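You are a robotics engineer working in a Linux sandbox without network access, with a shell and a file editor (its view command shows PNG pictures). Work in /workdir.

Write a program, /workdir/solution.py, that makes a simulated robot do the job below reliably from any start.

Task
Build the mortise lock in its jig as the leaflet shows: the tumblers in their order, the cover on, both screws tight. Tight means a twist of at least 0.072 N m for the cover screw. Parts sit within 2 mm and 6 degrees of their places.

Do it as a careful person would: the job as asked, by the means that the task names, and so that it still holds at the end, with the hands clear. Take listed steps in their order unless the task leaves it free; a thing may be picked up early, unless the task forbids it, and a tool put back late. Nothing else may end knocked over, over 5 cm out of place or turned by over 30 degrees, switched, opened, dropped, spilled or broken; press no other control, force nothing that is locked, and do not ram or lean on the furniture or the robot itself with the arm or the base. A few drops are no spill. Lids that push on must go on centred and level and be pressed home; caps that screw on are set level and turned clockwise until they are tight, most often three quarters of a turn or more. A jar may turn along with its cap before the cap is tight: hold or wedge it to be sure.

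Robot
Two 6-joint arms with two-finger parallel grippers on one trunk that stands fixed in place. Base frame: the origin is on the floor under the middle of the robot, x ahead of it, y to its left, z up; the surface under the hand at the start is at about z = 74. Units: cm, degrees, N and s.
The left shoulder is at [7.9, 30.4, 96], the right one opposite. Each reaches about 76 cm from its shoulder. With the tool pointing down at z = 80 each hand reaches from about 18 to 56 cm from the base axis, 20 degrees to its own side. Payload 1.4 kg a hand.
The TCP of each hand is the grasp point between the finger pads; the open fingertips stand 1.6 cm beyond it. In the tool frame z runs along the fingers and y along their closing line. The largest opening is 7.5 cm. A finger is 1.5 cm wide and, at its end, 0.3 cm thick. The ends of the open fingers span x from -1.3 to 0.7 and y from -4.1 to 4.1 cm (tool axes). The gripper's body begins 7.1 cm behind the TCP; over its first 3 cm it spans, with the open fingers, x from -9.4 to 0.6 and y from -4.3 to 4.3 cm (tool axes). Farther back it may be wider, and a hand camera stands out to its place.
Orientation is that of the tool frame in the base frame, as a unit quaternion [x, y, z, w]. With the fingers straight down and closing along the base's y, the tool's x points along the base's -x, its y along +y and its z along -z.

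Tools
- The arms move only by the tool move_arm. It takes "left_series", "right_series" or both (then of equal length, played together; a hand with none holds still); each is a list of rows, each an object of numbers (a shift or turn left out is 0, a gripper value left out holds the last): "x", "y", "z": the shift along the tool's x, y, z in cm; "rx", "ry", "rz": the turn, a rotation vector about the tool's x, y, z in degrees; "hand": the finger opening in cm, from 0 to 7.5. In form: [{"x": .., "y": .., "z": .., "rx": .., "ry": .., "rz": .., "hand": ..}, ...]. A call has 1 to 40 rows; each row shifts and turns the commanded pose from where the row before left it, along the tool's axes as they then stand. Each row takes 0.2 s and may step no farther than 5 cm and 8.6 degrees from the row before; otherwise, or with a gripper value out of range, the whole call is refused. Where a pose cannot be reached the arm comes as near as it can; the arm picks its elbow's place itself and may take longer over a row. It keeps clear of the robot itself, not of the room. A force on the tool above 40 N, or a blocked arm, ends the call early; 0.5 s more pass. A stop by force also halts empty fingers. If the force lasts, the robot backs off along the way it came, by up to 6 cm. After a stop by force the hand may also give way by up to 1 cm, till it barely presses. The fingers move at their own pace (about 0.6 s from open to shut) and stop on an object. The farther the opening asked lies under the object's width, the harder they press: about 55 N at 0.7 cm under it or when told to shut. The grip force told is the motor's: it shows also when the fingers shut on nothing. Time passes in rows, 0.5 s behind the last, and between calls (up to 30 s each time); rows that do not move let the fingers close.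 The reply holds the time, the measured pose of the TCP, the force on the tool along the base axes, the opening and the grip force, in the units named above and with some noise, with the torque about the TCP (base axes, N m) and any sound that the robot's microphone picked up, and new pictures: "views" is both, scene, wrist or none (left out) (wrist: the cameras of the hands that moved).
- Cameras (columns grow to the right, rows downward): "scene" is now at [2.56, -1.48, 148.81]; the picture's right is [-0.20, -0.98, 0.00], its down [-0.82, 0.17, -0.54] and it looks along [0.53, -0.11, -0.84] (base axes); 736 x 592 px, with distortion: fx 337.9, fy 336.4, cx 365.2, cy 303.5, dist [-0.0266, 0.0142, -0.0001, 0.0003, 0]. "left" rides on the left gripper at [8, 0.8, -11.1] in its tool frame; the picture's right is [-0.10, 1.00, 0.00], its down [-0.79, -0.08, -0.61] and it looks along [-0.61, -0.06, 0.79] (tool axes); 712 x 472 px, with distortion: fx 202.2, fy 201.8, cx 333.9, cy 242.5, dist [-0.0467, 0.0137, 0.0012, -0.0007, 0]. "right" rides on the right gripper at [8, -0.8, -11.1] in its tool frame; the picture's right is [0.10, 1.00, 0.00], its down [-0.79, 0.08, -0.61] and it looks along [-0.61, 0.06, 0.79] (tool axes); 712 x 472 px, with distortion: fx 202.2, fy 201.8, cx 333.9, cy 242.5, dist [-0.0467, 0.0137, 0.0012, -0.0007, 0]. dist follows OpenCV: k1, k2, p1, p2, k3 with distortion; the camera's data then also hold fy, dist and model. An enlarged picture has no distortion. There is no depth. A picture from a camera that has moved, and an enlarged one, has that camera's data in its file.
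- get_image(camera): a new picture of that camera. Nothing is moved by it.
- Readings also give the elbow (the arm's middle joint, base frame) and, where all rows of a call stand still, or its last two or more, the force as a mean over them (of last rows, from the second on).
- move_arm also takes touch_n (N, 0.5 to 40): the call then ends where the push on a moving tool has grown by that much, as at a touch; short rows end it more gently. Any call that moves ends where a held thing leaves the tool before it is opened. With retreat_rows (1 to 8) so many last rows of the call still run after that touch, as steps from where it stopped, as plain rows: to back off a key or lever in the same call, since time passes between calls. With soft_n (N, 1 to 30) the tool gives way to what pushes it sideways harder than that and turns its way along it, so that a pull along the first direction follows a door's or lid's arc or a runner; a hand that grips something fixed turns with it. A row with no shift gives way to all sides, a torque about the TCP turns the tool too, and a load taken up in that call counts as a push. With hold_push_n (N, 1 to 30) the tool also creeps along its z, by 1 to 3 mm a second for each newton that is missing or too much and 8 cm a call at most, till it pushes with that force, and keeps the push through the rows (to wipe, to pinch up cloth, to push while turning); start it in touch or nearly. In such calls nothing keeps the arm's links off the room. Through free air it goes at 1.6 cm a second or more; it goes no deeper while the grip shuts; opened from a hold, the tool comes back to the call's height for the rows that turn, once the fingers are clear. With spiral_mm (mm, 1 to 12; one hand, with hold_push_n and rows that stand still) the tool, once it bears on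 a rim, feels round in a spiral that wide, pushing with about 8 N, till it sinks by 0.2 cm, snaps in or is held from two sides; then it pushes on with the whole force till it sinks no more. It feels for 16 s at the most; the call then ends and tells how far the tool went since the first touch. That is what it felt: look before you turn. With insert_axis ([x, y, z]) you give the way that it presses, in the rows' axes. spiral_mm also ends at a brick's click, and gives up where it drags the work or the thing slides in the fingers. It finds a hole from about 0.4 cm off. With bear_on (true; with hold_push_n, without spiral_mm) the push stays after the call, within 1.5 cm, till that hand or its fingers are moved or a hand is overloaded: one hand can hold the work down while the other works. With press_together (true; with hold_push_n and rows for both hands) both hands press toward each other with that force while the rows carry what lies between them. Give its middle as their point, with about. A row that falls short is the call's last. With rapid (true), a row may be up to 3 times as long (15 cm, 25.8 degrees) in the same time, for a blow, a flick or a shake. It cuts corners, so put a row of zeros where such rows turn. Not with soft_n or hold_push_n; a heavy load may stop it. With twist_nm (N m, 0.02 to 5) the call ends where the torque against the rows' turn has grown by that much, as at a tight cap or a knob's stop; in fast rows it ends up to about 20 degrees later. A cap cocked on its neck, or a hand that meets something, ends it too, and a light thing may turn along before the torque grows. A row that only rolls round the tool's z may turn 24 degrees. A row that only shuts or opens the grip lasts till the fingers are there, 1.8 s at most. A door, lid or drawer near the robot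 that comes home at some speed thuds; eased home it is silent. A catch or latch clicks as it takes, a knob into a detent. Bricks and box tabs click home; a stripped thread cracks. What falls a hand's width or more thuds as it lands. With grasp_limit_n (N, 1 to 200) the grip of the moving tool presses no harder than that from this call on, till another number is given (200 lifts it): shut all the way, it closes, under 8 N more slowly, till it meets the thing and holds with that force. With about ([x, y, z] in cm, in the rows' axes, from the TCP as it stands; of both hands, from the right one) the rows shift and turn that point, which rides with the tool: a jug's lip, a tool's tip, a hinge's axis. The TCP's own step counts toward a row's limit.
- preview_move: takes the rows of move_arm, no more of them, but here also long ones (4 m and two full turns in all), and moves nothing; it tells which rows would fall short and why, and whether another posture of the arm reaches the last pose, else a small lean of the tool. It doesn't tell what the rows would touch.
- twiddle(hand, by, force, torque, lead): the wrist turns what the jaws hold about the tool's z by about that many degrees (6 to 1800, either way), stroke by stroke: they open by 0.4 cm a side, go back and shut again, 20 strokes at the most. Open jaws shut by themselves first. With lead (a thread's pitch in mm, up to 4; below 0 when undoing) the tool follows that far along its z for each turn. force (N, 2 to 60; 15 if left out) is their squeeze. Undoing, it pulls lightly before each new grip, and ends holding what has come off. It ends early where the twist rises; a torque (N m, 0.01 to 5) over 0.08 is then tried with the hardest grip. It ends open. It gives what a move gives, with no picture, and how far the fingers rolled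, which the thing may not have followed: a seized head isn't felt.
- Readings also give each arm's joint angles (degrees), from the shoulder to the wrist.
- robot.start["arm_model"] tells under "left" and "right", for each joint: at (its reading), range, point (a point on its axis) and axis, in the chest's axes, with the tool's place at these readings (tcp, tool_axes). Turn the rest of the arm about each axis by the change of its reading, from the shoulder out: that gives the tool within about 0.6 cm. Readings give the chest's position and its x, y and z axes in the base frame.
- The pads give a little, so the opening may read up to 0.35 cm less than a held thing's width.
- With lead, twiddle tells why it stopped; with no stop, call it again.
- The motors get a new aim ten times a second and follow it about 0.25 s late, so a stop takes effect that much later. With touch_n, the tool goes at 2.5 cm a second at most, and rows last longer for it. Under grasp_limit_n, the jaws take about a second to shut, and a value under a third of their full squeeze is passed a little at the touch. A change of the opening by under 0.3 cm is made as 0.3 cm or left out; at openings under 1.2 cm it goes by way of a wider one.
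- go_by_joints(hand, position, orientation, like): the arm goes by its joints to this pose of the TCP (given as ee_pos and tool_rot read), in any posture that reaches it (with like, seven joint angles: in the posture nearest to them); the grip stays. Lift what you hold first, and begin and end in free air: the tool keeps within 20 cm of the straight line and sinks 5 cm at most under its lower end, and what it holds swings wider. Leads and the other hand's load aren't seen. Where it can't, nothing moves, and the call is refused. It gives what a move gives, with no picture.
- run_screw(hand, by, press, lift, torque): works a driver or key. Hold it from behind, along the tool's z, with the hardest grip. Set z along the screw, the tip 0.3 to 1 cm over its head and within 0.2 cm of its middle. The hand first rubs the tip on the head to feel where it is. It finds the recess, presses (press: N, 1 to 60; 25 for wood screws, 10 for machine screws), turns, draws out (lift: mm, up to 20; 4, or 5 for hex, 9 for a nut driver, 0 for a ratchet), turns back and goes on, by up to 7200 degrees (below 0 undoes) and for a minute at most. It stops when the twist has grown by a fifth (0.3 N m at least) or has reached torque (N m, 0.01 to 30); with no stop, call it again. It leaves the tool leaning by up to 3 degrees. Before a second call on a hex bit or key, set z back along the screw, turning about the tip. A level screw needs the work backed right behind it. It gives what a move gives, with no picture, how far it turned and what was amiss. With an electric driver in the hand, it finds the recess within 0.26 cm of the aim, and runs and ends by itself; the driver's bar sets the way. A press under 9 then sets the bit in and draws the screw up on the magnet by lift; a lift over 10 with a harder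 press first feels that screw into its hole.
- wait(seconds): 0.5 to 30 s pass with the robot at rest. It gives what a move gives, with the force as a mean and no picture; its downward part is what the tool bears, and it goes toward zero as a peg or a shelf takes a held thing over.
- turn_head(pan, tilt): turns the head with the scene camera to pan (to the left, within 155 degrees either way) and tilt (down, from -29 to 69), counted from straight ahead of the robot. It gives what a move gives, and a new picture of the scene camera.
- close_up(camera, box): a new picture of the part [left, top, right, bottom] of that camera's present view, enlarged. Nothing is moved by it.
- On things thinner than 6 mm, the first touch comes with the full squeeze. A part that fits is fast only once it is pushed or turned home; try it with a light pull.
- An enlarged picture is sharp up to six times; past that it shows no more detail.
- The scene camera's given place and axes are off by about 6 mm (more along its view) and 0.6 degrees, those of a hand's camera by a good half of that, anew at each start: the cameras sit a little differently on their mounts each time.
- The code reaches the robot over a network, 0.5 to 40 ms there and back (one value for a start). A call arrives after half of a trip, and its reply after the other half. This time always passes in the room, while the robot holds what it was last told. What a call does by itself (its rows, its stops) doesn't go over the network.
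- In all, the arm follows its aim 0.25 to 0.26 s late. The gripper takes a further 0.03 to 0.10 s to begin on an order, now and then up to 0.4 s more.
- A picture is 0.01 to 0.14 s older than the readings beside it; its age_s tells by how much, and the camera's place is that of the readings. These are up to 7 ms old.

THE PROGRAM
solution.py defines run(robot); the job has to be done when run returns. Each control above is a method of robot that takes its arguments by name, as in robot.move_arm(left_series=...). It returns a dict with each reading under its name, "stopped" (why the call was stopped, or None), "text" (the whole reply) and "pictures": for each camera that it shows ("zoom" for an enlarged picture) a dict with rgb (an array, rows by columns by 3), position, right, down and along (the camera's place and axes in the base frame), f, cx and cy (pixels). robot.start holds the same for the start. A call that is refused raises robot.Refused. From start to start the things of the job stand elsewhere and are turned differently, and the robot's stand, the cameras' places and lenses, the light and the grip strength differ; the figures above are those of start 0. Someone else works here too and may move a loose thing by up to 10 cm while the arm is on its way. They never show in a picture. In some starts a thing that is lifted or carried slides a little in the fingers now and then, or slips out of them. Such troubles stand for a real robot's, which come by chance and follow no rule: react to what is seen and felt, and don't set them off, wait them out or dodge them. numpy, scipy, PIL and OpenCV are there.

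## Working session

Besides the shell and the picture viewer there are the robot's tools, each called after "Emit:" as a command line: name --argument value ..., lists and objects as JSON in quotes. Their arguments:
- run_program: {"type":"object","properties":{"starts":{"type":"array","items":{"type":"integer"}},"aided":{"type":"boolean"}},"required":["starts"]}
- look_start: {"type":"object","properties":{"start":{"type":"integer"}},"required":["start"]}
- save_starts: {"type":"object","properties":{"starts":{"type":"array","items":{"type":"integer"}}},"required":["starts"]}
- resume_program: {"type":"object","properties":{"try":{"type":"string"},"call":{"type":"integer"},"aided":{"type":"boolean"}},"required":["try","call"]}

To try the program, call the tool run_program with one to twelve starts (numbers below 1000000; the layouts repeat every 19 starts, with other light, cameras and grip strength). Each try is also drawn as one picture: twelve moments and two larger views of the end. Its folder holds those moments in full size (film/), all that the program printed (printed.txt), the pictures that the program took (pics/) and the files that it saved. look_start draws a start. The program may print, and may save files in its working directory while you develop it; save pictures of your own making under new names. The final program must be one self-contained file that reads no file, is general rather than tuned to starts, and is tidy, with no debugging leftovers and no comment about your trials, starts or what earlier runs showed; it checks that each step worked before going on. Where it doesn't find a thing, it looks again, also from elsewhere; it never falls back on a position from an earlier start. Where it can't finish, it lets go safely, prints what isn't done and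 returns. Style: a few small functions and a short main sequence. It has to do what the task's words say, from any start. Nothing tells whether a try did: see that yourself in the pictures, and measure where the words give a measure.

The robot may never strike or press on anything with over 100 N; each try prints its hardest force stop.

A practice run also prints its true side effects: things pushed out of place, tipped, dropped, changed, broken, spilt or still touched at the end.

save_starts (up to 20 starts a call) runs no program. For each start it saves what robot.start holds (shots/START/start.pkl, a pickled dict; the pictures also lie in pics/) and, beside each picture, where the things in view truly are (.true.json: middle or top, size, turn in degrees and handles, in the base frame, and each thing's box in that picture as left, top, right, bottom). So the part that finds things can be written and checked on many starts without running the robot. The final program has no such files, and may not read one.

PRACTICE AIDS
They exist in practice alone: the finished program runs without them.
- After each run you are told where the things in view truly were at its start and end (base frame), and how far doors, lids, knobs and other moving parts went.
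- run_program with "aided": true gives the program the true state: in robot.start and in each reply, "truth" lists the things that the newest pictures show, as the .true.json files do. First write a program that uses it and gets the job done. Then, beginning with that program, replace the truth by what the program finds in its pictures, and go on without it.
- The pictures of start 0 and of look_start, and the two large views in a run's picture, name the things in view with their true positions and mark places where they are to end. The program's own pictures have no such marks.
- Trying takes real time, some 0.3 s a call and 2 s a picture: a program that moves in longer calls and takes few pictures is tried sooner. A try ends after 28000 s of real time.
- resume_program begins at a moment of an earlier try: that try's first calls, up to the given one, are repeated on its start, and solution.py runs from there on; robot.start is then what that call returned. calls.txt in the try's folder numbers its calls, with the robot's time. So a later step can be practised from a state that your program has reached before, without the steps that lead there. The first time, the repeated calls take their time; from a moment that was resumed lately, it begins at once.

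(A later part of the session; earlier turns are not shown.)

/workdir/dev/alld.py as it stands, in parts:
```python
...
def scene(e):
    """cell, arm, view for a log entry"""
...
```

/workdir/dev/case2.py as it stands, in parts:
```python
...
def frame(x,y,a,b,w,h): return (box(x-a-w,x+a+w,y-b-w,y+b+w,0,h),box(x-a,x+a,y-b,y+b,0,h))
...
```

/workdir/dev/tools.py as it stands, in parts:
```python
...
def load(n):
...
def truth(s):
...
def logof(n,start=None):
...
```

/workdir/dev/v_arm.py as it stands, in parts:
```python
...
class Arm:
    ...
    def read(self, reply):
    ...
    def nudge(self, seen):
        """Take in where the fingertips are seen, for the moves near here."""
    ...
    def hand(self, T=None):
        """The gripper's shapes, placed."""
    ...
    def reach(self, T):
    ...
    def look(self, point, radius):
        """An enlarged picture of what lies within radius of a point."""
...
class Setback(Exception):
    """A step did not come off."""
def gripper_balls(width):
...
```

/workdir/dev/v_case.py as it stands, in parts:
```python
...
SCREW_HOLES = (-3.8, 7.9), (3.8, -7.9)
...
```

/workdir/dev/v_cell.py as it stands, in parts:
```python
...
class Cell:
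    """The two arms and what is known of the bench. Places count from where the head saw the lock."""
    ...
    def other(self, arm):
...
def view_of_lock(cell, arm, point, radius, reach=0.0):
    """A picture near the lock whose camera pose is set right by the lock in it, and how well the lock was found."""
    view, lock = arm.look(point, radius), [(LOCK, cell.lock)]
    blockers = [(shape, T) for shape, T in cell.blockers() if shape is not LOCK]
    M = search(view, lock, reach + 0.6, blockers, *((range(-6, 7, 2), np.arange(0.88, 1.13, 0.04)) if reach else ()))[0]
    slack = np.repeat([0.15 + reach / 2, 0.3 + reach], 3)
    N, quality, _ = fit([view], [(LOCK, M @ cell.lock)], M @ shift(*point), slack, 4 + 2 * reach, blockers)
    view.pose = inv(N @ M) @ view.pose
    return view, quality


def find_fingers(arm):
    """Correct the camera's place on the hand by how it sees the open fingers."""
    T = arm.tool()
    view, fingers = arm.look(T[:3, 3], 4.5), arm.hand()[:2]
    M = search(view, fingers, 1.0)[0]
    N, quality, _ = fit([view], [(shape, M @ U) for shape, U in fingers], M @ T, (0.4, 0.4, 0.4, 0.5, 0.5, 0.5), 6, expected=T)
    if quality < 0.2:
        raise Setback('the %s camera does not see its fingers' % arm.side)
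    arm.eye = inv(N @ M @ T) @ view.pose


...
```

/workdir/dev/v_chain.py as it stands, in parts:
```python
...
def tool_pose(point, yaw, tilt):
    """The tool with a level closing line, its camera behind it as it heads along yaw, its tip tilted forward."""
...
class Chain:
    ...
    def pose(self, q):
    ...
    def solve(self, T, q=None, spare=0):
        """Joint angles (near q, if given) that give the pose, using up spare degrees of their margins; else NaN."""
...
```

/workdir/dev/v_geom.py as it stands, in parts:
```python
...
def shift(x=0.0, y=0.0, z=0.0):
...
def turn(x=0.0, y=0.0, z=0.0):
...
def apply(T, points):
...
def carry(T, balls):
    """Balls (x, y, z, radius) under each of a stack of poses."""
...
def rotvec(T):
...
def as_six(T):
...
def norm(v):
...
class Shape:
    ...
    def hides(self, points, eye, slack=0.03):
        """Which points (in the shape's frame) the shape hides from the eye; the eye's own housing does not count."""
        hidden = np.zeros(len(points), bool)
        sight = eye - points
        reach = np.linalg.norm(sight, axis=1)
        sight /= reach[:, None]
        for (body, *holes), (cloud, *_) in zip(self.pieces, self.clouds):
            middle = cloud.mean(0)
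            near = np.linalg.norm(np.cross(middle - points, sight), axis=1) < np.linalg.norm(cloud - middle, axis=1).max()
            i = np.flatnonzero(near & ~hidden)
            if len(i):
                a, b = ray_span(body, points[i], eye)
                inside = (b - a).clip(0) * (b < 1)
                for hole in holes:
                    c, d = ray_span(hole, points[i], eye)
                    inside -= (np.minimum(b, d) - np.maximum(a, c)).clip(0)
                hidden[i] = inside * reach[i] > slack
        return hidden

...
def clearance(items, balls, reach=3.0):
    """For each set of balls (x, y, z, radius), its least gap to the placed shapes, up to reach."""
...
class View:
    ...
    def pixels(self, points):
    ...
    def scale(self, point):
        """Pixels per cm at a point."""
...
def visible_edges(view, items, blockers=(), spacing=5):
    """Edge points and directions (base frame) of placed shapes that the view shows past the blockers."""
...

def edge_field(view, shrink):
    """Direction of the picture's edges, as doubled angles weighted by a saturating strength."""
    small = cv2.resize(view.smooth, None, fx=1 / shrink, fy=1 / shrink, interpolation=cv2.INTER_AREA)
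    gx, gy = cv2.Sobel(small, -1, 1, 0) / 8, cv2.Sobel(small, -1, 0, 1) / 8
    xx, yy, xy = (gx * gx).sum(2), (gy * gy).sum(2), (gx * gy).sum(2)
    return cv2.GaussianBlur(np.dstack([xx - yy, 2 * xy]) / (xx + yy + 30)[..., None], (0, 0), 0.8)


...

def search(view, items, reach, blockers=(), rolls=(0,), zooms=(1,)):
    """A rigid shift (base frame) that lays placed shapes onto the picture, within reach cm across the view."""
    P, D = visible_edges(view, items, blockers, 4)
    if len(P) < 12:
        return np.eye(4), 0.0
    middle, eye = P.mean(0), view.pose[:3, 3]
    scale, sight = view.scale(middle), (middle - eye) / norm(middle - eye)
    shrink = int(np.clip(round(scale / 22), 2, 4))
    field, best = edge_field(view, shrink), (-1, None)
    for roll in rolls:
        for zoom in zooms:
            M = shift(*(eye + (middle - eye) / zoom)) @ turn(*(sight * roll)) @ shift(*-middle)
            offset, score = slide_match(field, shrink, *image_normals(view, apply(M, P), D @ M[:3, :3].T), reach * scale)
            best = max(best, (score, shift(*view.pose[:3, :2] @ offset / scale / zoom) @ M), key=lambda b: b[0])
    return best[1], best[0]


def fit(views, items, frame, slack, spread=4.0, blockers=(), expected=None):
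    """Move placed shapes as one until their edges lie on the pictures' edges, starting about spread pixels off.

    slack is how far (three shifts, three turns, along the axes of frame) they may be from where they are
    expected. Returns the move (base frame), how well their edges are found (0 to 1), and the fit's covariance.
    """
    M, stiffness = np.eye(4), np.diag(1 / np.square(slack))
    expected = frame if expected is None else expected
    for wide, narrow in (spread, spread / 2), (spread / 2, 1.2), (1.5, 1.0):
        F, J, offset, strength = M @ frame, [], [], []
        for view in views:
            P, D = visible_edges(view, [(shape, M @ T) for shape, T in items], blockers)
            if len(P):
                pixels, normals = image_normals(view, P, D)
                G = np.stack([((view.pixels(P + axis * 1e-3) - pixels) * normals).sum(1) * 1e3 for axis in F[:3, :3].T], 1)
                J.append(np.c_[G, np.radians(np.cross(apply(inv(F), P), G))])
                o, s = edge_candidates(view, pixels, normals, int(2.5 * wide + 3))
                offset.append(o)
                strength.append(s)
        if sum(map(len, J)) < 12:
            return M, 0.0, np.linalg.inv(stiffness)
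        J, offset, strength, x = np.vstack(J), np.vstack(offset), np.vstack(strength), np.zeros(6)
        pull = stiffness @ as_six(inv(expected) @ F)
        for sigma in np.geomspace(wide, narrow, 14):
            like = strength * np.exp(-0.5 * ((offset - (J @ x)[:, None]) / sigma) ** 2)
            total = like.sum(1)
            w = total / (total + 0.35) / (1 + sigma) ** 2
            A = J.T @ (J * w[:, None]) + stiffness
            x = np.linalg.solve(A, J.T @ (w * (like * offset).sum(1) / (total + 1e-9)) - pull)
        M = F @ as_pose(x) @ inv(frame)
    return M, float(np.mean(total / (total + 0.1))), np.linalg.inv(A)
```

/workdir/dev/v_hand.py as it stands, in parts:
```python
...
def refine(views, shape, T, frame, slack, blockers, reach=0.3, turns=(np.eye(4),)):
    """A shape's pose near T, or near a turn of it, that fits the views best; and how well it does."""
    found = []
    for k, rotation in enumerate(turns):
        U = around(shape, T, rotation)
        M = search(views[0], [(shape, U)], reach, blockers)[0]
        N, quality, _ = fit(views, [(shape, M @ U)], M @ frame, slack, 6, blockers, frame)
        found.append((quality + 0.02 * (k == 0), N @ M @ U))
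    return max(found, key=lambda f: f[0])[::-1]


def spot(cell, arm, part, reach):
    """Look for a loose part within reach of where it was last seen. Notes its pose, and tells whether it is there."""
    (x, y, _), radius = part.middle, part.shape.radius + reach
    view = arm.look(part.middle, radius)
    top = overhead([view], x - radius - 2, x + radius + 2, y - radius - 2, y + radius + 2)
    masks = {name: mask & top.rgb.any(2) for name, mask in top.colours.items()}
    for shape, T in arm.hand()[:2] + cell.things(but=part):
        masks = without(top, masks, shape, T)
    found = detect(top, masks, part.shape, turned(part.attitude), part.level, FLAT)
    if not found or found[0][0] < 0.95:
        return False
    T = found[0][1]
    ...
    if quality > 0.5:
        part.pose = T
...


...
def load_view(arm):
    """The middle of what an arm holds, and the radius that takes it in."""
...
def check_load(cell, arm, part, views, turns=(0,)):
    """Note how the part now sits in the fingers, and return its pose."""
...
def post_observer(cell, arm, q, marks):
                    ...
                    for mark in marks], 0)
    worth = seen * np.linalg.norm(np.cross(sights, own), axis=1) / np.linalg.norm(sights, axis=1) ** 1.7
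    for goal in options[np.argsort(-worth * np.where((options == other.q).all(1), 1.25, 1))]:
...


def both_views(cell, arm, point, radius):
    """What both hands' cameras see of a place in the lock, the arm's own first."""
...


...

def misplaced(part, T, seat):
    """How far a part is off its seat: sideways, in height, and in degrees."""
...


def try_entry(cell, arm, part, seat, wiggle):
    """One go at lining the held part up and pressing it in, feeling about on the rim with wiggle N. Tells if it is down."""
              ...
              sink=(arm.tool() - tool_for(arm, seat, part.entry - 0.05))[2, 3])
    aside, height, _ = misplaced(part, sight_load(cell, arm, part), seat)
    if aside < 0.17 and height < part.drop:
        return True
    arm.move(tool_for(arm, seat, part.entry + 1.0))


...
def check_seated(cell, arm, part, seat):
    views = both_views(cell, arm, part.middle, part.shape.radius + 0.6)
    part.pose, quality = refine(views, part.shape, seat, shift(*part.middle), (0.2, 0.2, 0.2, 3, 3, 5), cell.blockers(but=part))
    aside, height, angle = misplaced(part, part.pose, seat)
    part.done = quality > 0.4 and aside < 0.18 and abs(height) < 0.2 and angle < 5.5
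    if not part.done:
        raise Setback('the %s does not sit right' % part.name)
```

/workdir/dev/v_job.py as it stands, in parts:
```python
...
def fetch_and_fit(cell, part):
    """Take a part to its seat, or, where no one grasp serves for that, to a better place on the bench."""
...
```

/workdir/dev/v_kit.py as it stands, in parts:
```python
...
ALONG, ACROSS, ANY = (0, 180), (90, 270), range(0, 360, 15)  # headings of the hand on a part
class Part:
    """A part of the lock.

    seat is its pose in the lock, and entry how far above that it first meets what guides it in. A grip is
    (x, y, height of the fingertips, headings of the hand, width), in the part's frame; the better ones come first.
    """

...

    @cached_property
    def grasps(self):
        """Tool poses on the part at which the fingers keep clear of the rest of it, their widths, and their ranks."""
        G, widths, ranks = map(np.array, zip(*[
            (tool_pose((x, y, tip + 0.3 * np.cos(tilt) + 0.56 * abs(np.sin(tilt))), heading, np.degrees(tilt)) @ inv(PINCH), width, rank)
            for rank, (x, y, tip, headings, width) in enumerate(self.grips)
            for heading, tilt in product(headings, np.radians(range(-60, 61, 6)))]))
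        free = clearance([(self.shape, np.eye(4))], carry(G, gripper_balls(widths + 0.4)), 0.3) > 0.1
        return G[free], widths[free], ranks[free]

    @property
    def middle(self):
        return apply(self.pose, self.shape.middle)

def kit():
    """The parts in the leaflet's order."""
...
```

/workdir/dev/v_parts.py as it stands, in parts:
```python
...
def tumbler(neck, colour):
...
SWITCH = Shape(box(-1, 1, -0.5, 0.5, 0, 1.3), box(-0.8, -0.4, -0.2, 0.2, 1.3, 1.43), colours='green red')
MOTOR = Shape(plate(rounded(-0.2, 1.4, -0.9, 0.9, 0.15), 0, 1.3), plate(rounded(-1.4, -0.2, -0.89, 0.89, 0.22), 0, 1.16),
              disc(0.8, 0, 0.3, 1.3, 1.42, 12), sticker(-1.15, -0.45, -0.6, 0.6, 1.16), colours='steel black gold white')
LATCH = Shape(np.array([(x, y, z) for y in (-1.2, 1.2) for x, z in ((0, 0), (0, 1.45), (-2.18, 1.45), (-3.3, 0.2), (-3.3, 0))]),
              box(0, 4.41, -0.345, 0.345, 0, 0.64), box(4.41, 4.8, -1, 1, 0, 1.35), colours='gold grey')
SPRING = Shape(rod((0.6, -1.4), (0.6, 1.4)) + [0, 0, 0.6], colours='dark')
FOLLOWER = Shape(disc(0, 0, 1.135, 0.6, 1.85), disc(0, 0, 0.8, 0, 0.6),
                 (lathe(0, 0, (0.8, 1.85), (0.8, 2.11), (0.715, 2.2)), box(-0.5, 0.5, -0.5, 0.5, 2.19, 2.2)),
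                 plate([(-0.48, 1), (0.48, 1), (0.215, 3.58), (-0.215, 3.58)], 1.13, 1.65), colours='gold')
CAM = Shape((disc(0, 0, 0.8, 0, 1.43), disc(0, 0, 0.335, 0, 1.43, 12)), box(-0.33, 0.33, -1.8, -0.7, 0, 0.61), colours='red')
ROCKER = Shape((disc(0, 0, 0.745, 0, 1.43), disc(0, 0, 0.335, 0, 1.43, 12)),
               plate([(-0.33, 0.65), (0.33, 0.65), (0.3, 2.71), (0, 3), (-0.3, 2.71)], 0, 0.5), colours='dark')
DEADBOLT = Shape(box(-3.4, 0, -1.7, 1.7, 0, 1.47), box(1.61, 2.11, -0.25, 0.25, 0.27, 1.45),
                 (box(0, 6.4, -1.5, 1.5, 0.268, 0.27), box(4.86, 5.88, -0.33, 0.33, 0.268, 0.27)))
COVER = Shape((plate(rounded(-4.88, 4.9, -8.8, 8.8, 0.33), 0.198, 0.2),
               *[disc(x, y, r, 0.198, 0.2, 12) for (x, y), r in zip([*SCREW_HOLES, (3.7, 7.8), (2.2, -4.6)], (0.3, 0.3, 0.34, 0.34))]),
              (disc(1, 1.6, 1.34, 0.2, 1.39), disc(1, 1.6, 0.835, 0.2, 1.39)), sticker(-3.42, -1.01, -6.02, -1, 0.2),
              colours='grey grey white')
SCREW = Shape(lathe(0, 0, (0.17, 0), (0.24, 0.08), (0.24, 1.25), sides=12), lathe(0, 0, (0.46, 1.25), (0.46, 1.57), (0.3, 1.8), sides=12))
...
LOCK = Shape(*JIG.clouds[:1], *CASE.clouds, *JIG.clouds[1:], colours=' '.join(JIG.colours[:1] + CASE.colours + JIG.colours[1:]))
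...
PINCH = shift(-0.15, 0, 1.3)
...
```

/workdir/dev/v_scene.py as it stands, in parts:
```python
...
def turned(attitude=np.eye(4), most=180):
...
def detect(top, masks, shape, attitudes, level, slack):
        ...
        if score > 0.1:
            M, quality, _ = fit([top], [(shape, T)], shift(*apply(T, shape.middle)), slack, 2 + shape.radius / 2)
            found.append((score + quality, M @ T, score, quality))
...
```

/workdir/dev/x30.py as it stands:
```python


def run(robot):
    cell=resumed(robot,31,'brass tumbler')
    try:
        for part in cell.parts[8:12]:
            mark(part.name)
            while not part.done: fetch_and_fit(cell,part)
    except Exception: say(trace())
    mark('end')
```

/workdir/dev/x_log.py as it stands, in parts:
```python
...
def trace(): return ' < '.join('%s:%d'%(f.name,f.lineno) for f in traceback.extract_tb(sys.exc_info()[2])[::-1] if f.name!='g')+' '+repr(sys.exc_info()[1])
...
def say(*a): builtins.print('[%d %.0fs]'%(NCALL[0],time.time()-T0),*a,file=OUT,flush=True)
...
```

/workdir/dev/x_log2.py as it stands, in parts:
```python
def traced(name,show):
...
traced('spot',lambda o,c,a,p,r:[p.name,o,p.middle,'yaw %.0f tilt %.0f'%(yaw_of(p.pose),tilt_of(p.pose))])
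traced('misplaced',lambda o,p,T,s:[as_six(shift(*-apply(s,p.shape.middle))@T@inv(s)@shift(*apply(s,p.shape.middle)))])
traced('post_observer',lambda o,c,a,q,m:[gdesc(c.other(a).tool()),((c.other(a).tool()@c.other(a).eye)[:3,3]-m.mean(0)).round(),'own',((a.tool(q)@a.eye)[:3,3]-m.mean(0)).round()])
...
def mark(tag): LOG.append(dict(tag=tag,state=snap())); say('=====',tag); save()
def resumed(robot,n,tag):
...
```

```bash
cd /workdir/dev; ./lg 032
```

```text
383 ===== brass tumbler
383 choose_grasp brass tumbler right w 2.2 pick h-2 t-0 place h0 t-0
385 spot brass tumbler True [33.69 -39.88 75.48] yaw -2 tilt 2
385 choose_grasp brass tumbler right w 2.2 pick h-2 t1 place h0 t-0
386 settle 
387 at grasp [-.05 .03 .09]
388 grip 0 2.11 26.3
392 post_observer h-51 t60 [-4. 25. 5.] own [-10. -1. 13.]
396 settle 22,-3,14 7,10,7
399 settle -7,-3,-14
402 misplaced [-.05 -.04 .36 .57 . .43]
404 grip 2.71 2.71 .0
407 misplaced [-.04 -.05 .07 .47 .09 .42]
407 ===== black tumbler
407 choose_grasp black tumbler right w 2.2 pick h-1 t1 place h0 t-0
409 spot black tumbler True [33.35 -45.48 75.85] yaw -2 tilt 0
409 choose_grasp black tumbler right w 2.2 pick h-2 t-0 place h0 t-0
412 settle 31,-4,-2 -6,0,-2
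413 at grasp [.03 -.09 .16]
414 grip 0 2.11 26.9
417 post_observer h-51 t60 [-4. 25. 5.] own [-10. -1. 14.]
421 settle 14,2,20 -12,-5,1
426 settle 2,9,-15 -4,-6,1 2,-5,-4
429 misplaced [-.03 -.03 .09 -.17 .15 -.12]
431 grip 2.71 2.69 .2
434 misplaced [-.02 -.02 .07 -1.05 .23 .43]
434 ===== steel tumbler
434 choose_grasp steel tumbler right w 2.2 pick h-3 t-7 place h0 t-6
436 spot steel tumbler True [33.73 -34.48 75.54] yaw -2 tilt 1
436 choose_grasp steel tumbler right w 2.2 pick h-2 t-6 place h0 t-6
438 settle 7,-3,-10
439 at grasp [-.02 -.07 .06]
440 grip 0 2.14 26.9
443 post_observer h-51 t60 [-4. 25. 5.] own [-8. -1. 14.]
447 settle 18,4,21 -11,2,-4
450 settle -2,4,-9
453 misplaced [. -.04 .19 .34 .31 .07]
455 grip 2.74 2.74 .0
458 misplaced [.01 -.06 .06 -1.22 .4 .55]
458 ===== cover
458 choose_grasp cover right w 2.68 pick h88 t5 place h-75 t0
461 spot cover True [29.68 -19.86 76.11] yaw 164 tilt 6
461 choose_grasp cover right w 2.68 pick h89 t6 place h-75 t0
464 settle 9,-8,10 1,3,-1
465 at grasp [-.09 -.04 . ]
466 grip 0 2.71 54.4
470 post_observer h-110 t60 [-4. 31. 4.] own [-3. 9. 13.]
471 both_views:1245 < sight_load:1252 < put_in:1296 < fetch_and_fit:1319 < run:1426 Setback('the right camera has lost the lock')
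471 ===== end
```

```bash
cd /workdir/dev; ./lg 032 xxx | tail -6; LOCK=1 W=1424 ./show.py 32 2 468 471 r458 r461
```

```text
466 grip 0 2.71 54.4
468 refine 0468r q .91 [-.02 -.07 .04 .18 -.07 -.54]
470 post_observer h-110 t60 [-4. 31. 4.] own [-3. 9. 13.]
471 lock 0471r q .31 [-1.01 -.03 .08 .47 -.09 -.61]
471 both_views:1245 < sight_load:1252 < put_in:1296 < fetch_and_fit:1319 < run:1426 Setback('the right camera has lost the lock')
471 ===== end
```

View /tmp/a.png

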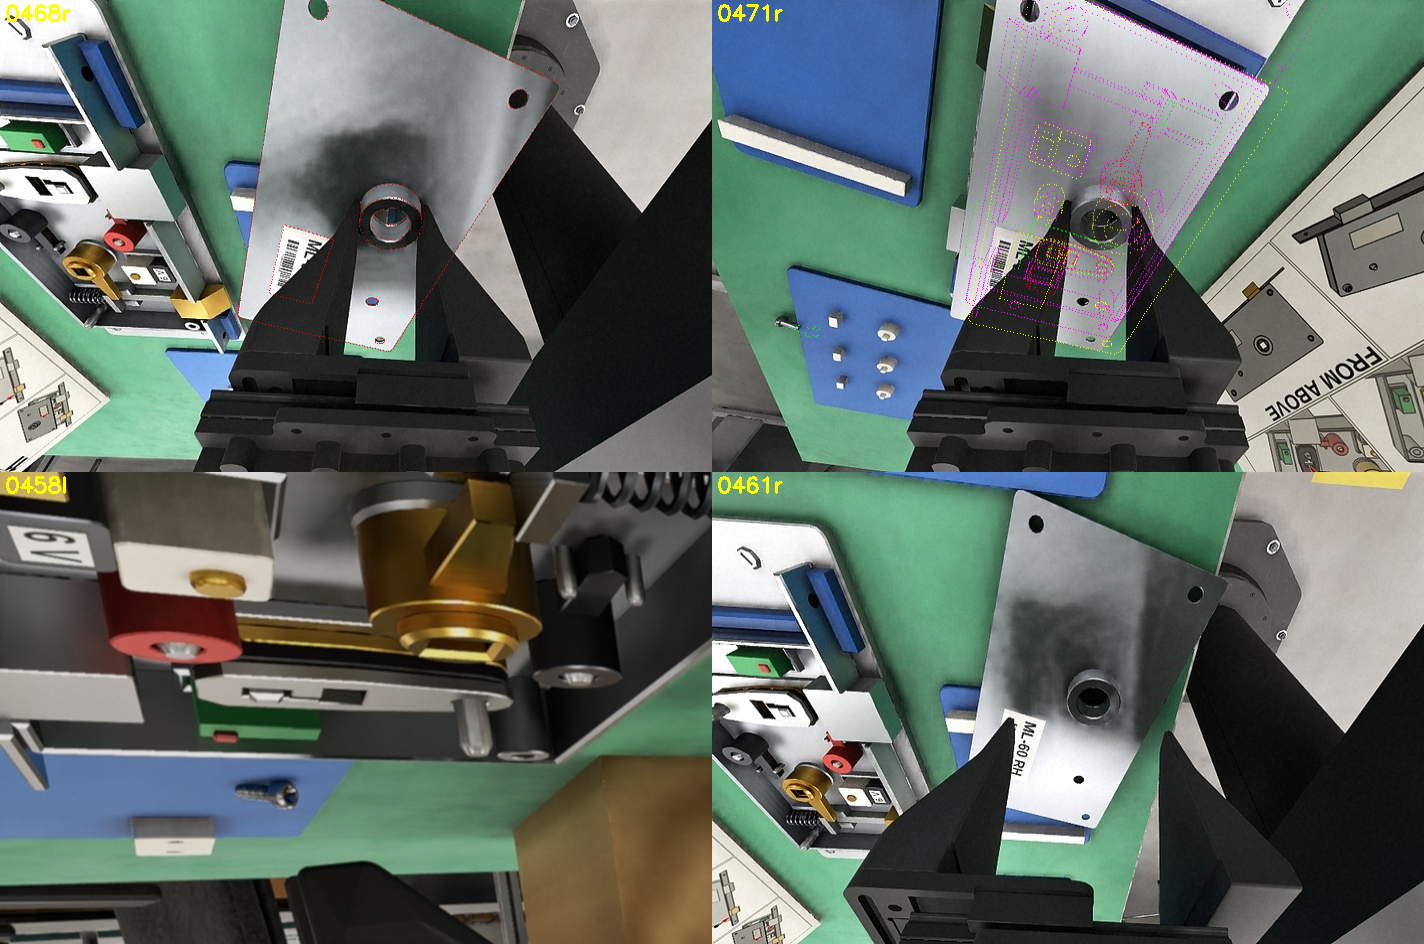

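```bash
cd /workdir/dev; cat > t4.py <<'EOF'
from alld import *
class R: start=pickle.load(open('/workdir/shots/0/start.pkl','rb'))
c=Cell(R)
for a in c.arms: a.errors=a.errors*0
print(c.arms[1].chain.points, c.arms[1].chain.low,c.arms[1].chain.high)
def least(a,p,spare):
    best=None
    for t in range(0,91,3):
        T=np.array([tool_pose(p,h,t) for h in range(-180,180,10)])
        q=a.chain.solve(T,None,spare)
        if np.isfinite(q).all(1).any(): return t
for s in range(19):
    t=truth(s); d=[v for k,v in t.items() if 'screwdriver' in k and 'shaft' not in k]; L=t.get('mortise case')
    out=[s]
    if d:
        p=np.array(d[0]['centre']); out+=[p.round(1),'turn',d[0].get('turn'),[least(c.arms[1],(p[0],p[1],z),0) for z in (93,91,89)]]
    else: out+=[None]
    if L:
        m=np.array(L['centre'])
        out+=['| lock',m[:2].round(1),[[least(a,(m[0]+x,m[1]+y,91.5),0) for a in c.arms] for x,y in SCREW_HOLES]]
    print(*out)
print(d)
EOF
python3 t4.py
```

```text
[[  6.   -30.    91.91]
 [  8.   -30.07  96.  ]
 [  9.69 -30.12 122.35]
 [ 34.67 -30.98 125.79]
 [ 38.63 -31.12 118.4 ]
 [ 34.7  -30.95 114.86]] [-110.  -83.   30.  -83.    7. -113.] [110. 113. 170.  83. 173. 113.]
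0 [ 58.5 -41.5  89.9] turn None [24, 21, 21]
1 [ 54.7 -28.1  89.9] turn None [12, 0, 0]
2 None | lock [55.3 -5. ] [[21, 27], [57, 27]]
3 None
4 None
5 [ 65.4 -36.2  89.9] turn None [36, 36, 33]
6 None
7 None
8 None
9 None | lock [50.3 -5. ] [[0, 18], [45, 15]]
10 None
11 None | lock [50.3  5. ] [[0, 33], [33, 27]]
12 None
13 None | lock [ 55.3 -10. ] [[27, 21], [66, 24]]
14 None
15 None | lock [ 45.3 -10. ] [[0, 0], [45, 0]]
16 None
17 None | lock [50.3  5. ] [[0, 33], [33, 27]]
18 None
[]
```

```bash
cd /workdir/dev; python3 - <<'EOF'
s=open('v_hand.py').read()
a=s.index("def both_views("); b=s.index("def misplaced(")
s=s[:a]+'''def watch(cell, arms, point, radius):
    """What these arms' cameras see of a place in the lock."""
    views = []
    for arm in arms:
        view, quality = view_of_lock(cell, arm, point, max(radius, 3.8))
        if quality < 0.45:
            raise Setback('the %s camera has lost the lock' % arm.side)
        arm.nudge(view.pose @ inv(arm.eye))
        views.append(view)
    return views


def watchers(cell, arm, shape):
    """The arms whose cameras see both the lock and a thing at this arm's hand; the cover hides the lock from its own."""
    return [cell.other(arm)] if shape is COVER else [arm, cell.other(arm)]


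def sight_load(cell, arm, part):
    return check_load(cell, arm, part, watch(cell, watchers(cell, arm, part.shape), *load_view(arm)))


'''+s[b:]
s=s.replace("both_views(cell, arm, part.middle, part.shape.radius + 0.6)","watch(cell, watchers(cell, arm, part.shape), part.middle, part.shape.radius + 0.6)")
s=s.replace("worth = seen * np.linalg.norm(np.cross(sights, own), axis=1) / np.linalg.norm(sights, axis=1) ** 1.7",
"""distance = np.linalg.norm(sights, axis=1)
    worth = seen * np.linalg.norm(np.cross(sights, own), axis=1) * (0.3 + (sights[:, 2] / distance).clip(0, 0.65)) / distance ** 1.7""")
open('v_hand.py','w').write(s)
s=open('v_cell.py').read()
s=s.replace("""    view, lock = arm.look(point, radius), [(LOCK, cell.lock)]
    blockers = [(shape, T) for shape, T in cell.blockers() if shape is not LOCK]
""","""    view, lock = arm.look(point, radius), [(LOCK, cell.lock), *[(COVER, p.pose) for p in cell.parts if p.shape is COVER and p.done]]
    blockers = [(shape, T) for shape, T in cell.blockers() if shape not in dict(lock)]
""")
s=s.replace("fit([view], [(LOCK, M @ cell.lock)], M @ shift(*point)","fit([view], [(shape, M @ T) for shape, T in lock], M @ shift(*point)")
open('v_cell.py','w').write(s)

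s=open('v_kit.py').read()
a=s.index("    @cached_property\n    def grasps"); b=s.index("    @property\n    def middle")
s=s[:a]+'''    @cached_property
    def grasps(self):
        """Tool poses on the part at which the fingers keep clear of the rest of it, their widths, and their ranks."""
        G, widths, ranks = map(np.array, zip(*self.grips))
        free = clearance([(self.shape, np.eye(4))], carry(G, gripper_balls(widths + 0.4)), 0.3) > 0.1
        return G[free], widths[free], ranks[free]

'''+s[b:]
a=s.index("def kit():")
s=s[:a]+'''def grips(*places):
    """Grasps at places (x, y, height of the fingertips, headings of the hand, width) on a part, the better places first."""
    return [(tool_pose((x, y, tip + 0.3 * np.cos(tilt) + 0.56 * abs(np.sin(tilt))), heading, np.degrees(tilt)) @ inv(PINCH), width, rank)
            for rank, (x, y, tip, headings, width) in enumerate(places)
            for heading, tilt in product(headings, np.radians(range(-60, 61, 6)))]


def hub_grips(width, *tips):
    return grips(*[(0, 0, tip, ANY, width) for tip in tips])


def screw_grips():
    """Grasps on a screw's head, by the middle of the fingertips or by one of their corners."""
    return [(tool_pose((0, 0, 1.41), heading, tilt) @ shift(x, 0, -0.04) @ inv(PINCH), 0.92, abs(x))
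            for x, heading, tilt in product((-0.27, 0, 0.27), ALONG, range(-126, 127, 4))]


def kit():
    """The parts in the leaflet's order."""
    return [
        Part('switch', SWITCH, shift(-1.2, -7.4), 0.4, grips((0, 0, 0.6, ALONG, 1.0), (0, 0, 0.6, ACROSS, 2.0))),
        Part('motor', MOTOR, shift(-2.7, 2.2), 0.4, grips((0.1, 0, 0.55, ALONG, 1.8), (0, 0, 0.55, ACROSS, 2.8))),
        Part('latch', LATCH, shift(-3.1, 5.8), 1.83, grips(*[(x, 0, 0.12, ALONG, 0.69) for x in (1.1, 1.6, 2.1)])),
        Part('spring', SPRING, shift(3.17, 5.8), 1.5, grips((0, 0, 0.42, ALONG, 1.2)), same=(np.eye(4), turn(z=180)), opening=0.4),
        Part('follower', FOLLOWER, shift(1, 1.6, -0.35) @ turn(z=2), 0.6, hub_grips(2.27, 1.0, 1.2)),
        Part('cam', CAM, shift(-2.4, -1), 1.6, hub_grips(1.6, 0.7, 0.85)),
        Part('rocker', ROCKER, shift(3.4, -1.2), 1.6, hub_grips(1.49, 0.7, 0.85)),
        Part('deadbolt', DEADBOLT, shift(-3.04, -4.6), 2.25,
             grips((-0.6, 0, 0.8, ALONG, 3.4), (-0.35, 0, 0.8, ALONG, 3.4), (-1.7, 0, 0.55, ACROSS, 3.4))),
        *[Part(name + ' tumbler', tumbler(neck, colour), shift(2.2, -4.6, z), 2.25 - z, grips((-3, 0, -0.12, ALONG, 2.2)),
               raised=0.8, drop=min(0.65, 1.38 - z))
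          for name, colour, neck, z in (('brass', 'gold', 0.35, 0.3), ('black', 'black', 0, 0.6), ('steel', 'steel', -0.35, 0.9))],
        Part('cover', COVER, shift(z=1.6), 0.65, grips((1, 1.6, 0.4, ANY, 2.68)), raised=0.8),
        *[Part(name + ' screw', SCREW, shift(x, y, 1.4), 0.4, screw_grips(), attitude=turn(y=80), same=turned())
          for name, (x, y) in zip(('left', 'right'), SCREW_HOLES)]]
'''
s=s.replace("""    seat is its pose in the lock, and entry how far above that it first meets what guides it in. A grip is
    (x, y, height of the fingertips, headings of the hand, width), in the part's frame; the better ones come first.
""","""    seat is its pose in the lock, and entry how far above that it first meets what guides it in.
""")
open('v_kit.py','w').write(s)
EOF
sed -i "s/resumed(robot,31,'brass tumbler')/resumed(robot,32,'cover')/; s/parts\[8:12\]/parts[11:14]/" x30.py; ./m x_log x_log2 x30
```

```text
(no output)
```

Emit:
resume_program --try "032_start19" --call 458

```text
start 19: the program ran to its end; ended at 752 s after 28 calls; force stops 0; side effects: none; picture: runs/033_start19/film.png
truly, at the start (base frame, cm): latch bolt middle [51.6, 31.4, 74.8], turned -113.0 degrees; bolt spring middle [43.0, 10.1, 75.1], turned -90.0 degrees; spindle follower middle [32.8, 8.9, 75.6], turned 60.0 degrees; return rocker middle [50.9, 7.3, 74.7], turned 31.0 degrees; throw cam middle [38.7, 6.2, 75.2], turned -104.0 degrees; clutch motor middle [33.7, -2.1, 74.7], turned 178.0 degrees; deadbolt middle [51.2, -63.9, 74.8], turned -40.0 degrees; brass tumbler middle [33.0, -39.8, 75.4], turned -92.0 degrees; black tumbler middle [32.8, -45.3, 75.4], turned -92.0 degrees; steel tumbler middle [33.2, -34.3, 75.4], turned -92.0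 degrees; bolt switch middle [29.7, -57.1, 74.7], turned -27.0 degrees; mortise cover middle [29.0, -20.2, 76.1], turned 73.0 degrees; cover screw middle [26.8, -37.0, 74.6], turned -178.0 degrees; cover screw middle [45.1, -39.6, 74.8], turned -82.0 degrees; cover plate rest middle [31.9, -13.0, 74.7], turned -92.0 degrees; bolt parts board middle [37.2, -41.4, 74.8], turned -92.0 degrees
truly, at the end (base frame, cm): latch bolt middle [43.1, -9.2, 75.8], turned -90.0 degrees; bolt spring middle [48.7, -9.1, 75.7], turned -90.0 degrees; spindle follower middle [46.5, -12.2, 75.9], turned -90.0 degrees; return rocker middle [48.9, -15.1, 75.8], turned -89.0 degrees; throw cam middle [43.1, -16.5, 75.8], turned -90.0 degrees; clutch motor middle [42.8, -12.8, 75.7], turned -90.0 degrees; deadbolt middle [44.0, -19.6, 75.8], turned -90.0 degrees; brass tumbler middle [45.9, -19.6, 75.5], turned -90.0 degrees; black tumbler middle [45.9, -19.6, 75.8], turned -90.0 degrees; steel tumbler middle [45.9, -19.7, 76.1], turned -89.0 degrees; bolt switch middle [44.3, -22.4, 75.7], turned -91.0 degrees; mortise cover middle [45.5, -15.0, 77.4], turned -90.0 degrees; cover screw middle [26.8, -37.0, 74.6], turned -179.0 degrees; cover screw middle [45.1, -39.7, 74.8], turned -82.0 degrees; mortise case middle [45.4, -15.0, 76.0], turned -90.0 degrees; cover plate rest middle [31.9, -13.0, 74.7], turned -92.0 degrees
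```

```bash
cd /workdir/dev; ./lg 033 xxx
```

```text
458 ===== cover
458 choose_grasp cover right w 2.68 pick h88 t5 place h-75 t0
461 refine 0461r q .91 [.7 .18 -.27 -1.54 -4.12 -6.35]
461 spot cover True [29.7 -19.88 76.11] yaw 164 tilt 6
461 choose_grasp cover right w 2.68 pick h89 t6 place h-75 t0
463 settle 3,1,4
464 at grasp [.1 .05 .11]
465 grip 0 2.74 54.6
467 refine 0467r q .91 [-.02 -.14 -.09 .33 .13 -.15]
469 post_observer h-31 t60 [-25. 14. 15.] own [-2. 9. 13.]
470 lock 0470l q .63 [.03 -.33 -.27 .01 -.01 -.44]
470 refine 0470l q .83 [.05 -.02 .06 .07 .24 .12]
471 settle 12,-7,17
472 lock 0472l q .55 [-.05 -.09 -.03 .07 -.05 -.33]
472 refine 0472l q .84 [-.12 -.03 -.04 . -.88 .27]
480 settle 0,-6,8 14,4,12 -7,2,-20 -11,-7,9 1,-10,-20 10,0,16 -10,12,5 5,-4,-6
482 lock 0482l q .55 [.3 -.04 -.46 .88 -.25 .18]
482 refine 0482l q .85 [.08 .04 -.04 1.13 .75 1.14]
482 misplaced [.05 .08 . 1.2 1.05 1.4 ]
484 grip 3.34 3.34 .0
486 lock 0486l q .55 [.04 .28 -.08 .57 .72 -.06]
486 refine 0486l q .83 [.2 -.01 -.22 .74 .97 1.81]
486 misplaced [.2 -.01 -.22 .74 .97 1.81]
486 check_seated:1328 < put_in:1319 < fetch_and_fit:1338 < run:1445 Setback('the cover does not sit right')
486 ===== end
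```

```bash
cd /workdir/dev; python3 - <<'EOF'
from alld import *
L=logof(33); ims=[]
for t in '0472l','0486l':
    c,a,v=scene(L[t]); v.pose=L[t]['anchored']
    im=v.rgb[...,::-1].copy()
    bl=[(s,T) for s,T in c.blockers() if s is not LOCK]
    P,D=visible_edges(v,[(LOCK,c.lock)],bl,3); q=np.round(v.pixels(P)).astype(int); im2=im.copy(); im2[q[:,1],q[:,0]]=(0,0,255)
    ims.append(cv2.resize(im2[60:420,100:640],None,fx=1.4,fy=1.4,interpolation=cv2.INTER_CUBIC))
    ims.append(cv2.resize(im[60:420,100:640],None,fx=1.4,fy=1.4,interpolation=cv2.INTER_CUBIC))
cv2.imwrite('/tmp/a.png',np.vstack([np.hstack(ims[:2]),np.hstack(ims[2:])]))
EOF
```

```text
(no output)
```

View /tmp/a.png

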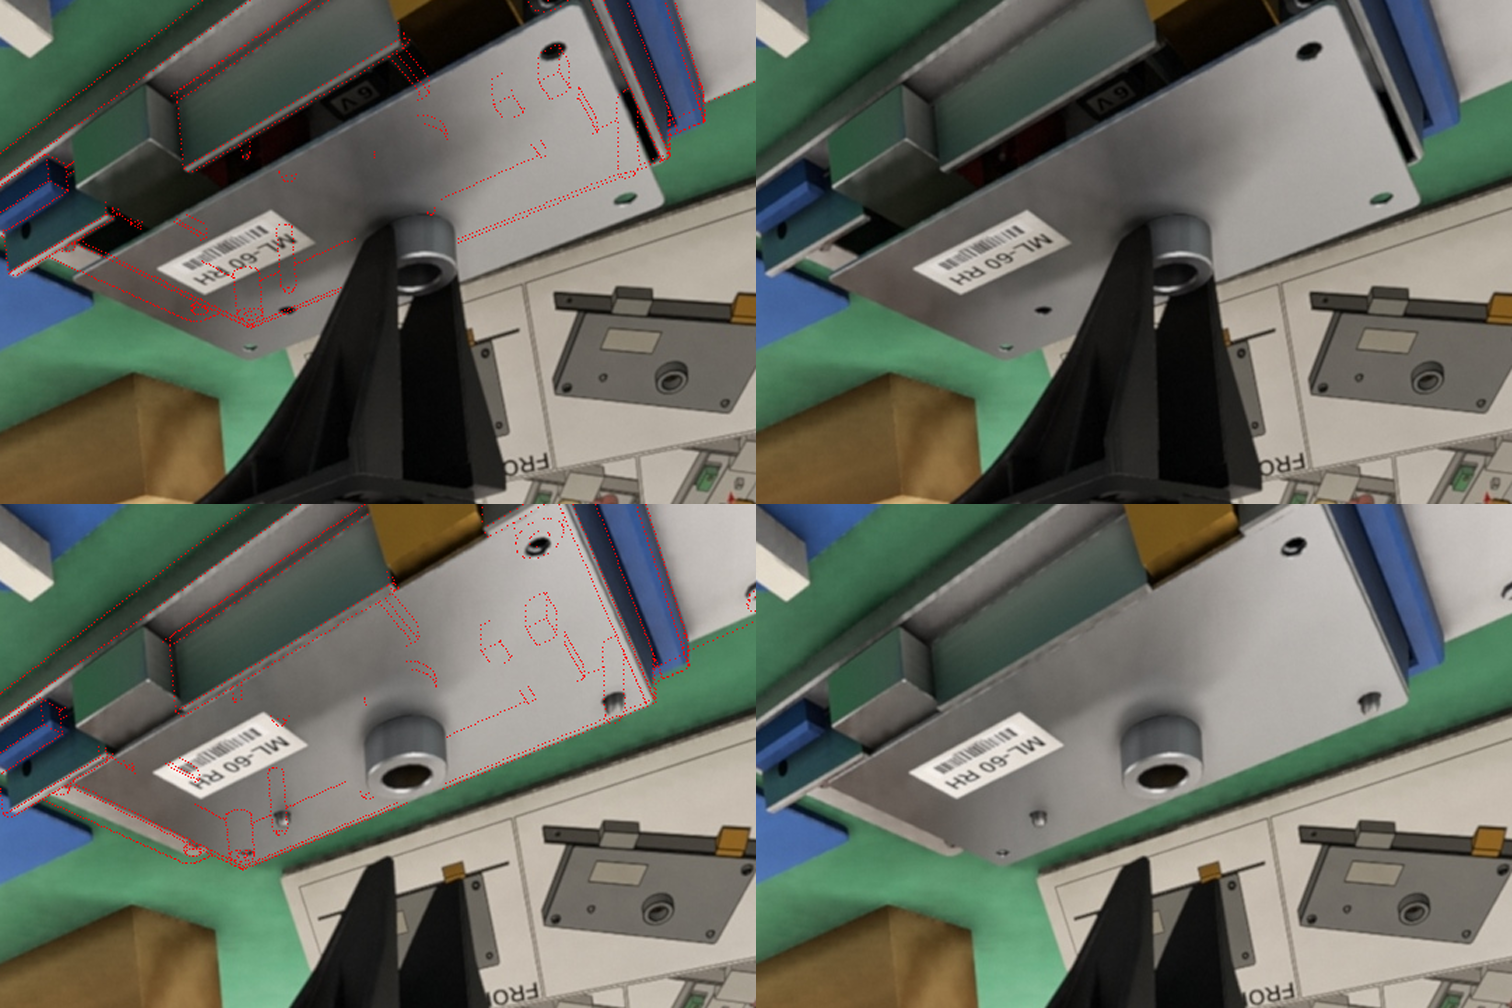

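```bash
cd /workdir/dev; python3 - <<'EOF'
s=open('v_geom.py').read()
s=s.replace("hidden[i] = inside * reach[i] > slack","hidden[i] = (inside * reach[i] > 0.001) & (b * reach[i] > slack)")
open('v_geom.py','w').write(s)
EOF
cat > t5.py <<'EOF'
from alld import *
L=logof(33)
for t in '0470l','0472l','0482l','0486l':
    c,a,v=scene(L[t]); p=c.parts[11]; seat=c.lock@p.seat; before=v.pose.copy()
    v,q=view_of_lock(c,a,L[t]['point'],L[t]['radius']); pt=L[t]['point']
    print(t,'%.2f'%q,as_six(shift(*-pt)@v.pose@inv(before)@shift(*pt)))
    T=L[t]['fitted'][0][1]
    T,q=refine([v],COVER,T,T,(.2,.2,.2,3,3,5),[b for b in c.blockers() if b[0] is not COVER]); print('    %.2f'%q,as_six(inv(seat)@T))
L=logof(32)
for t in '0401r','0402l','0406r','0407l','0457r','0458l':
    c,a,v=scene(L[t]); pt=L[t]['point']
    v,q=view_of_lock(c,a,pt,L[t]['radius'])
    print(t,'%.2f'%q,as_six(shift(*-pt)@v.pose@inv(L[t]['anchored'])@shift(*pt)))
EOF
python3 t5.py
```

```text
0470l 0.76 [ 0.042 -0.34  -0.275  0.104  0.14  -0.392]
    0.83 [0.007 0.074 2.813 0.097 0.709 0.771]
0472l 0.80 [-0.046 -0.088 -0.035  0.073 -0.063 -0.338]
    0.82 [-0.15  -0.048  1.161 -0.32  -1.033 -0.343]
0482l 0.66 [ 0.285 -0.046 -0.45   0.893 -0.205  0.187]
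    0.89 [ 0.383 -0.142 -0.214  0.555  0.525  0.489]
0486l 0.76 [-0.261  0.338  0.238  0.3   -0.122 -0.281]
    0.84 [ 0.133 -0.103 -0.037 -0.127 -0.089  0.208]
0401r 0.80 [ 0.    -0.    -0.    -0.004  0.005 -0.   ]
0402l 0.74 [-0.     0.019  0.002  0.022  0.021  0.01 ]
0406r 0.77 [-0.001 -0.001 -0.001  0.01  -0.017 -0.002]
0407l 0.72 [ 0.003 -0.032  0.006 -0.101 -0.062  0.006]
0457r 0.80 [-0.001  0.     0.003 -0.025  0.009 -0.011]
0458l 0.74 [ 0.002 -0.041 -0.001 -0.106 -0.063 -0.022]
```

```bash
cd /workdir/dev; python3 - <<'EOF'
s=open('v_geom.py').read()
s=s.replace('''def search(view, items, reach, blockers=(), rolls=(0,), zooms=(1,)):
    """A rigid shift (base frame) that lays placed shapes onto the picture, within reach cm across the view."""
    P, D = visible_edges(view, items, blockers, 4)
    if len(P) < 12:
        return np.eye(4), 0.0
''','''def search(view, items, reach, blockers=(), rolls=(0,), zooms=(1,)):
    """A rigid shift (base frame) that lays placed shapes onto the picture, within reach cm across the view."""
    P, D = visible_edges(view, items, blockers, 4)
    if len(P) < 12:
        return np.eye(4)
''').replace("    return best[1], best[0]\n","    return best[1]\n")
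s=s.replace("Returns the move (base frame), how well their edges are found (0 to 1), and the fit's covariance.","Returns the move (base frame) and how well their edges are found (0 to 1).")
s=s.replace("return M, 0.0, np.linalg.inv(stiffness)","return M, 0.0").replace(", np.linalg.inv(A)","")
s=s.replace("def edge_field(","""def moved(M, items):
    return [(shape, M @ T) for shape, T in items]


def edge_field(""")
s=s.replace("visible_edges(view, [(shape, M @ T) for shape, T in items], blockers)","visible_edges(view, moved(M, items), blockers)")
s+='''

def locate(views, items, frame, slack, blockers, reach, turns=(np.eye(4),), spread=5, **scope):
    """Like fit, but tried also from the best matches within reach cm, for each of some turns about the frame's origin."""
    turns = [shift(*frame[:3, 3]) @ rotation @ shift(*-frame[:3, 3]) for rotation in turns]
    starts = [search(views[0], moved(M, items), reach, blockers, **scope) @ M for M in turns]
    if norm((starts[0] @ frame - frame)[:3, 3]) * views[0].scale(frame[:3, 3]) > spread:
        starts.insert(0, np.eye(4))
    fits = [fit(views, moved(M, items), M @ frame, slack, spread, blockers, frame) for M in starts]
    k = np.argmax([quality + 0.02 * (k == 0) for k, (_, quality) in enumerate(fits)])
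    return fits[k][0] @ starts[k], fits[k][1]
'''
open('v_geom.py','w').write(s)
s=open('v_scene.py').read()
s=s.replace("M, quality, _ = fit(","M, quality = fit(")
open('v_scene.py','w').write(s)
s=open('v_cell.py').read()
a=s.index("    M = search(view, lock"); b=s.index("def find_fingers")
s=s[:a]+'''    scope = dict(rolls=range(-6, 7, 2), zooms=np.arange(0.88, 1.13, 0.04)) if reach else {}
    M, quality = locate([view], lock, shift(*point), np.repeat([0.2 + reach / 2, 0.3 + reach], 3), blockers, reach + 0.6,
                        spread=4 + 2 * reach, **scope)
    view.pose = inv(M) @ view.pose
    return view, quality


'''+s[b:]
s=s.replace("""    view, fingers = arm.look(T[:3, 3], 4.5), arm.hand()[:2]
    M = search(view, fingers, 1.0)[0]
    N, quality, _ = fit([view], [(shape, M @ U) for shape, U in fingers], M @ T, (0.4, 0.4, 0.4, 0.5, 0.5, 0.5), 6, expected=T)
""","""    view = arm.look(T[:3, 3], 4.5)
    M, quality = locate([view], arm.hand()[:2], T, np.repeat([0.4, 0.5], 3), (), 1.0, spread=6)
""").replace("inv(N @ M @ T) @ view.pose","inv(M @ T) @ view.pose")
open('v_cell.py','w').write(s)
s=open('v_hand.py').read()
a=s.index("    found = []\n    for k, rotation in enumerate(turns)"); b=s.index("def spot(")
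s=s[:a]+'''    M, quality = locate(views, [(shape, T)], frame, slack, blockers, reach, turns, 6)
    return M @ T, quality


'''+s[b:]
s=s.replace("""    if not part.done:
        raise Setback('the %s does not sit right' % part.name)
""","""    if not part.done:
        raise Setback('the %s does not sit right' % part.name)
    part.pose = seat
""")
open('v_hand.py','w').write(s)
EOF
python3 t5.py
```

```text
0470l 0.76 [ 0.047 -0.343 -0.281  0.115  0.182 -0.384]
    0.81 [0.013 0.071 2.807 0.106 0.753 0.779]
0472l 0.79 [-0.04  -0.09  -0.04   0.082 -0.056 -0.326]
    0.80 [-0.143 -0.05   1.155 -0.312 -1.025 -0.336]
0482l 0.76 [-0.061  0.027 -0.142  0.262 -0.077 -0.289]
    0.87 [ 0.074 -0.085  0.071 -0.071  0.641  0.061]
0486l 0.76 [-0.272  0.34   0.247  0.308 -0.099 -0.273]
    0.82 [ 0.126 -0.103 -0.03  -0.129 -0.063  0.224]
0401r 0.80 [-0.     0.     0.    -0.009  0.012 -0.003]
0402l 0.74 [-0.     0.006  0.001  0.007  0.001  0.001]
0406r 0.77 [-0.    -0.001 -0.001  0.009 -0.001 -0.006]
0407l 0.72 [ 0.003 -0.036  0.005 -0.107 -0.061  0.002]
0457r 0.80 [-0.001 -0.     0.003 -0.026  0.003 -0.008]
0458l 0.74 [ 0.002 -0.039 -0.001 -0.096 -0.05  -0.02 ]
```

```bash
cd /workdir/dev; python3 - <<'EOF'
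s=open('v_hand.py').read()
a=s.index("def misplaced("); b=s.index("def try_entry(")
s=s[:a]+'''def seated(part, T, seat, height, angle=5.5):
    """Whether a part at T is over its seat, within this height of it and this angle."""
    miss = apply(T, part.shape.middle) - apply(seat, part.shape.middle)
    return norm(miss[:2]) < 0.17 + 0.012 * part.shape.radius and abs(miss[2]) < height and norm(rotvec(T @ inv(seat))) < angle


'''+s[b:]
s=s.replace("""    aside, height, _ = misplaced(part, sight_load(cell, arm, part), seat)
    if aside < 0.17 and height < part.drop:
""","""    if seated(part, sight_load(cell, arm, part), seat, part.drop, 10):
""")
s=s.replace("""    aside, height, angle = misplaced(part, part.pose, seat)
    part.done = quality > 0.4 and aside < 0.18 and abs(height) < 0.2 and angle < 5.5
""","""    part.done = quality > 0.4 and seated(part, part.pose, seat, 0.2)
""")
open('v_hand.py','w').write(s)
s=open('x_log2.py').read()
s=s.replace("traced('misplaced',lambda o,p,T,s:[","traced('seated',lambda o,p,T,s,*a:[o,")
open('x_log2.py','w').write(s)
EOF
cat > x30.py <<'EOF'


def run(robot):
    cell=resumed(robot,33,'end'); p=cell.parts[11]; p.done=True; p.pose=cell.lock@p.seat
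    try:
        for part in cell.parts[12:]:
            mark(part.name)
            while not part.done: fetch_and_fit(cell,part)
    except Exception: say(trace())
    mark('end')
EOF
./m x_log x_log2 x30
```

```text
(no output)
```

Emit:
resume_program --try "033_start19" --call 486

```text
start 19: the program ran to its end; ended at 758 s after 2 calls; force stops 0; side effects: none; picture: runs/034_start19/film.png
truly, at the start (base frame, cm): latch bolt middle [51.6, 31.4, 74.8], turned -113.0 degrees; bolt spring middle [43.0, 10.1, 75.1], turned -90.0 degrees; spindle follower middle [32.8, 8.9, 75.6], turned 60.0 degrees; return rocker middle [50.9, 7.3, 74.7], turned 31.0 degrees; throw cam middle [38.7, 6.2, 75.2], turned -104.0 degrees; clutch motor middle [33.7, -2.1, 74.7], turned 178.0 degrees; deadbolt middle [51.2, -63.9, 74.8], turned -40.0 degrees; brass tumbler middle [33.0, -39.8, 75.4], turned -92.0 degrees; black tumbler middle [32.8, -45.3, 75.4], turned -92.0 degrees; steel tumbler middle [33.2, -34.3, 75.4], turned -92.0 degrees; bolt switch middle [29.7, -57.1, 74.7], turned -27.0 degrees; mortise cover middle [29.0, -20.2, 76.1], turned 73.0 degrees; cover screw middle [26.8, -37.0, 74.6], turned -178.0 degrees; cover screw middle [45.1, -39.6, 74.8], turned -82.0 degrees; cover plate rest middle [31.9, -13.0, 74.7], turned -92.0 degrees; bolt parts board middle [37.2, -41.4, 74.8], turned -92.0 degrees
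truly, at the end (base frame, cm): latch bolt middle [43.1, -9.2, 75.8], turned -90.0 degrees; bolt spring middle [48.7, -9.1, 75.7], turned -90.0 degrees; spindle follower middle [46.5, -12.2, 75.9], turned -90.0 degrees; return rocker middle [48.9, -15.1, 75.8], turned -89.0 degrees; throw cam middle [43.1, -16.5, 75.8], turned -90.0 degrees; clutch motor middle [42.8, -12.8, 75.7], turned -90.0 degrees; deadbolt middle [44.0, -19.6, 75.8], turned -90.0 degrees; brass tumbler middle [45.9, -19.6, 75.5], turned -90.0 degrees; black tumbler middle [45.9, -19.6, 75.8], turned -90.0 degrees; steel tumbler middle [45.9, -19.7, 76.1], turned -89.0 degrees; bolt switch middle [44.3, -22.4, 75.7], turned -91.0 degrees; mortise cover middle [45.5, -15.0, 77.4], turned -90.0 degrees; cover screw middle [26.8, -37.0, 74.6], turned -179.0 degrees; cover screw middle [45.1, -39.7, 74.8], turned -82.0 degrees; bolt parts board middle [37.2, -41.5, 74.8], turned -92.0 degrees; cover plate rest middle [31.9, -13.0, 74.7], turned -92.0 degrees
```

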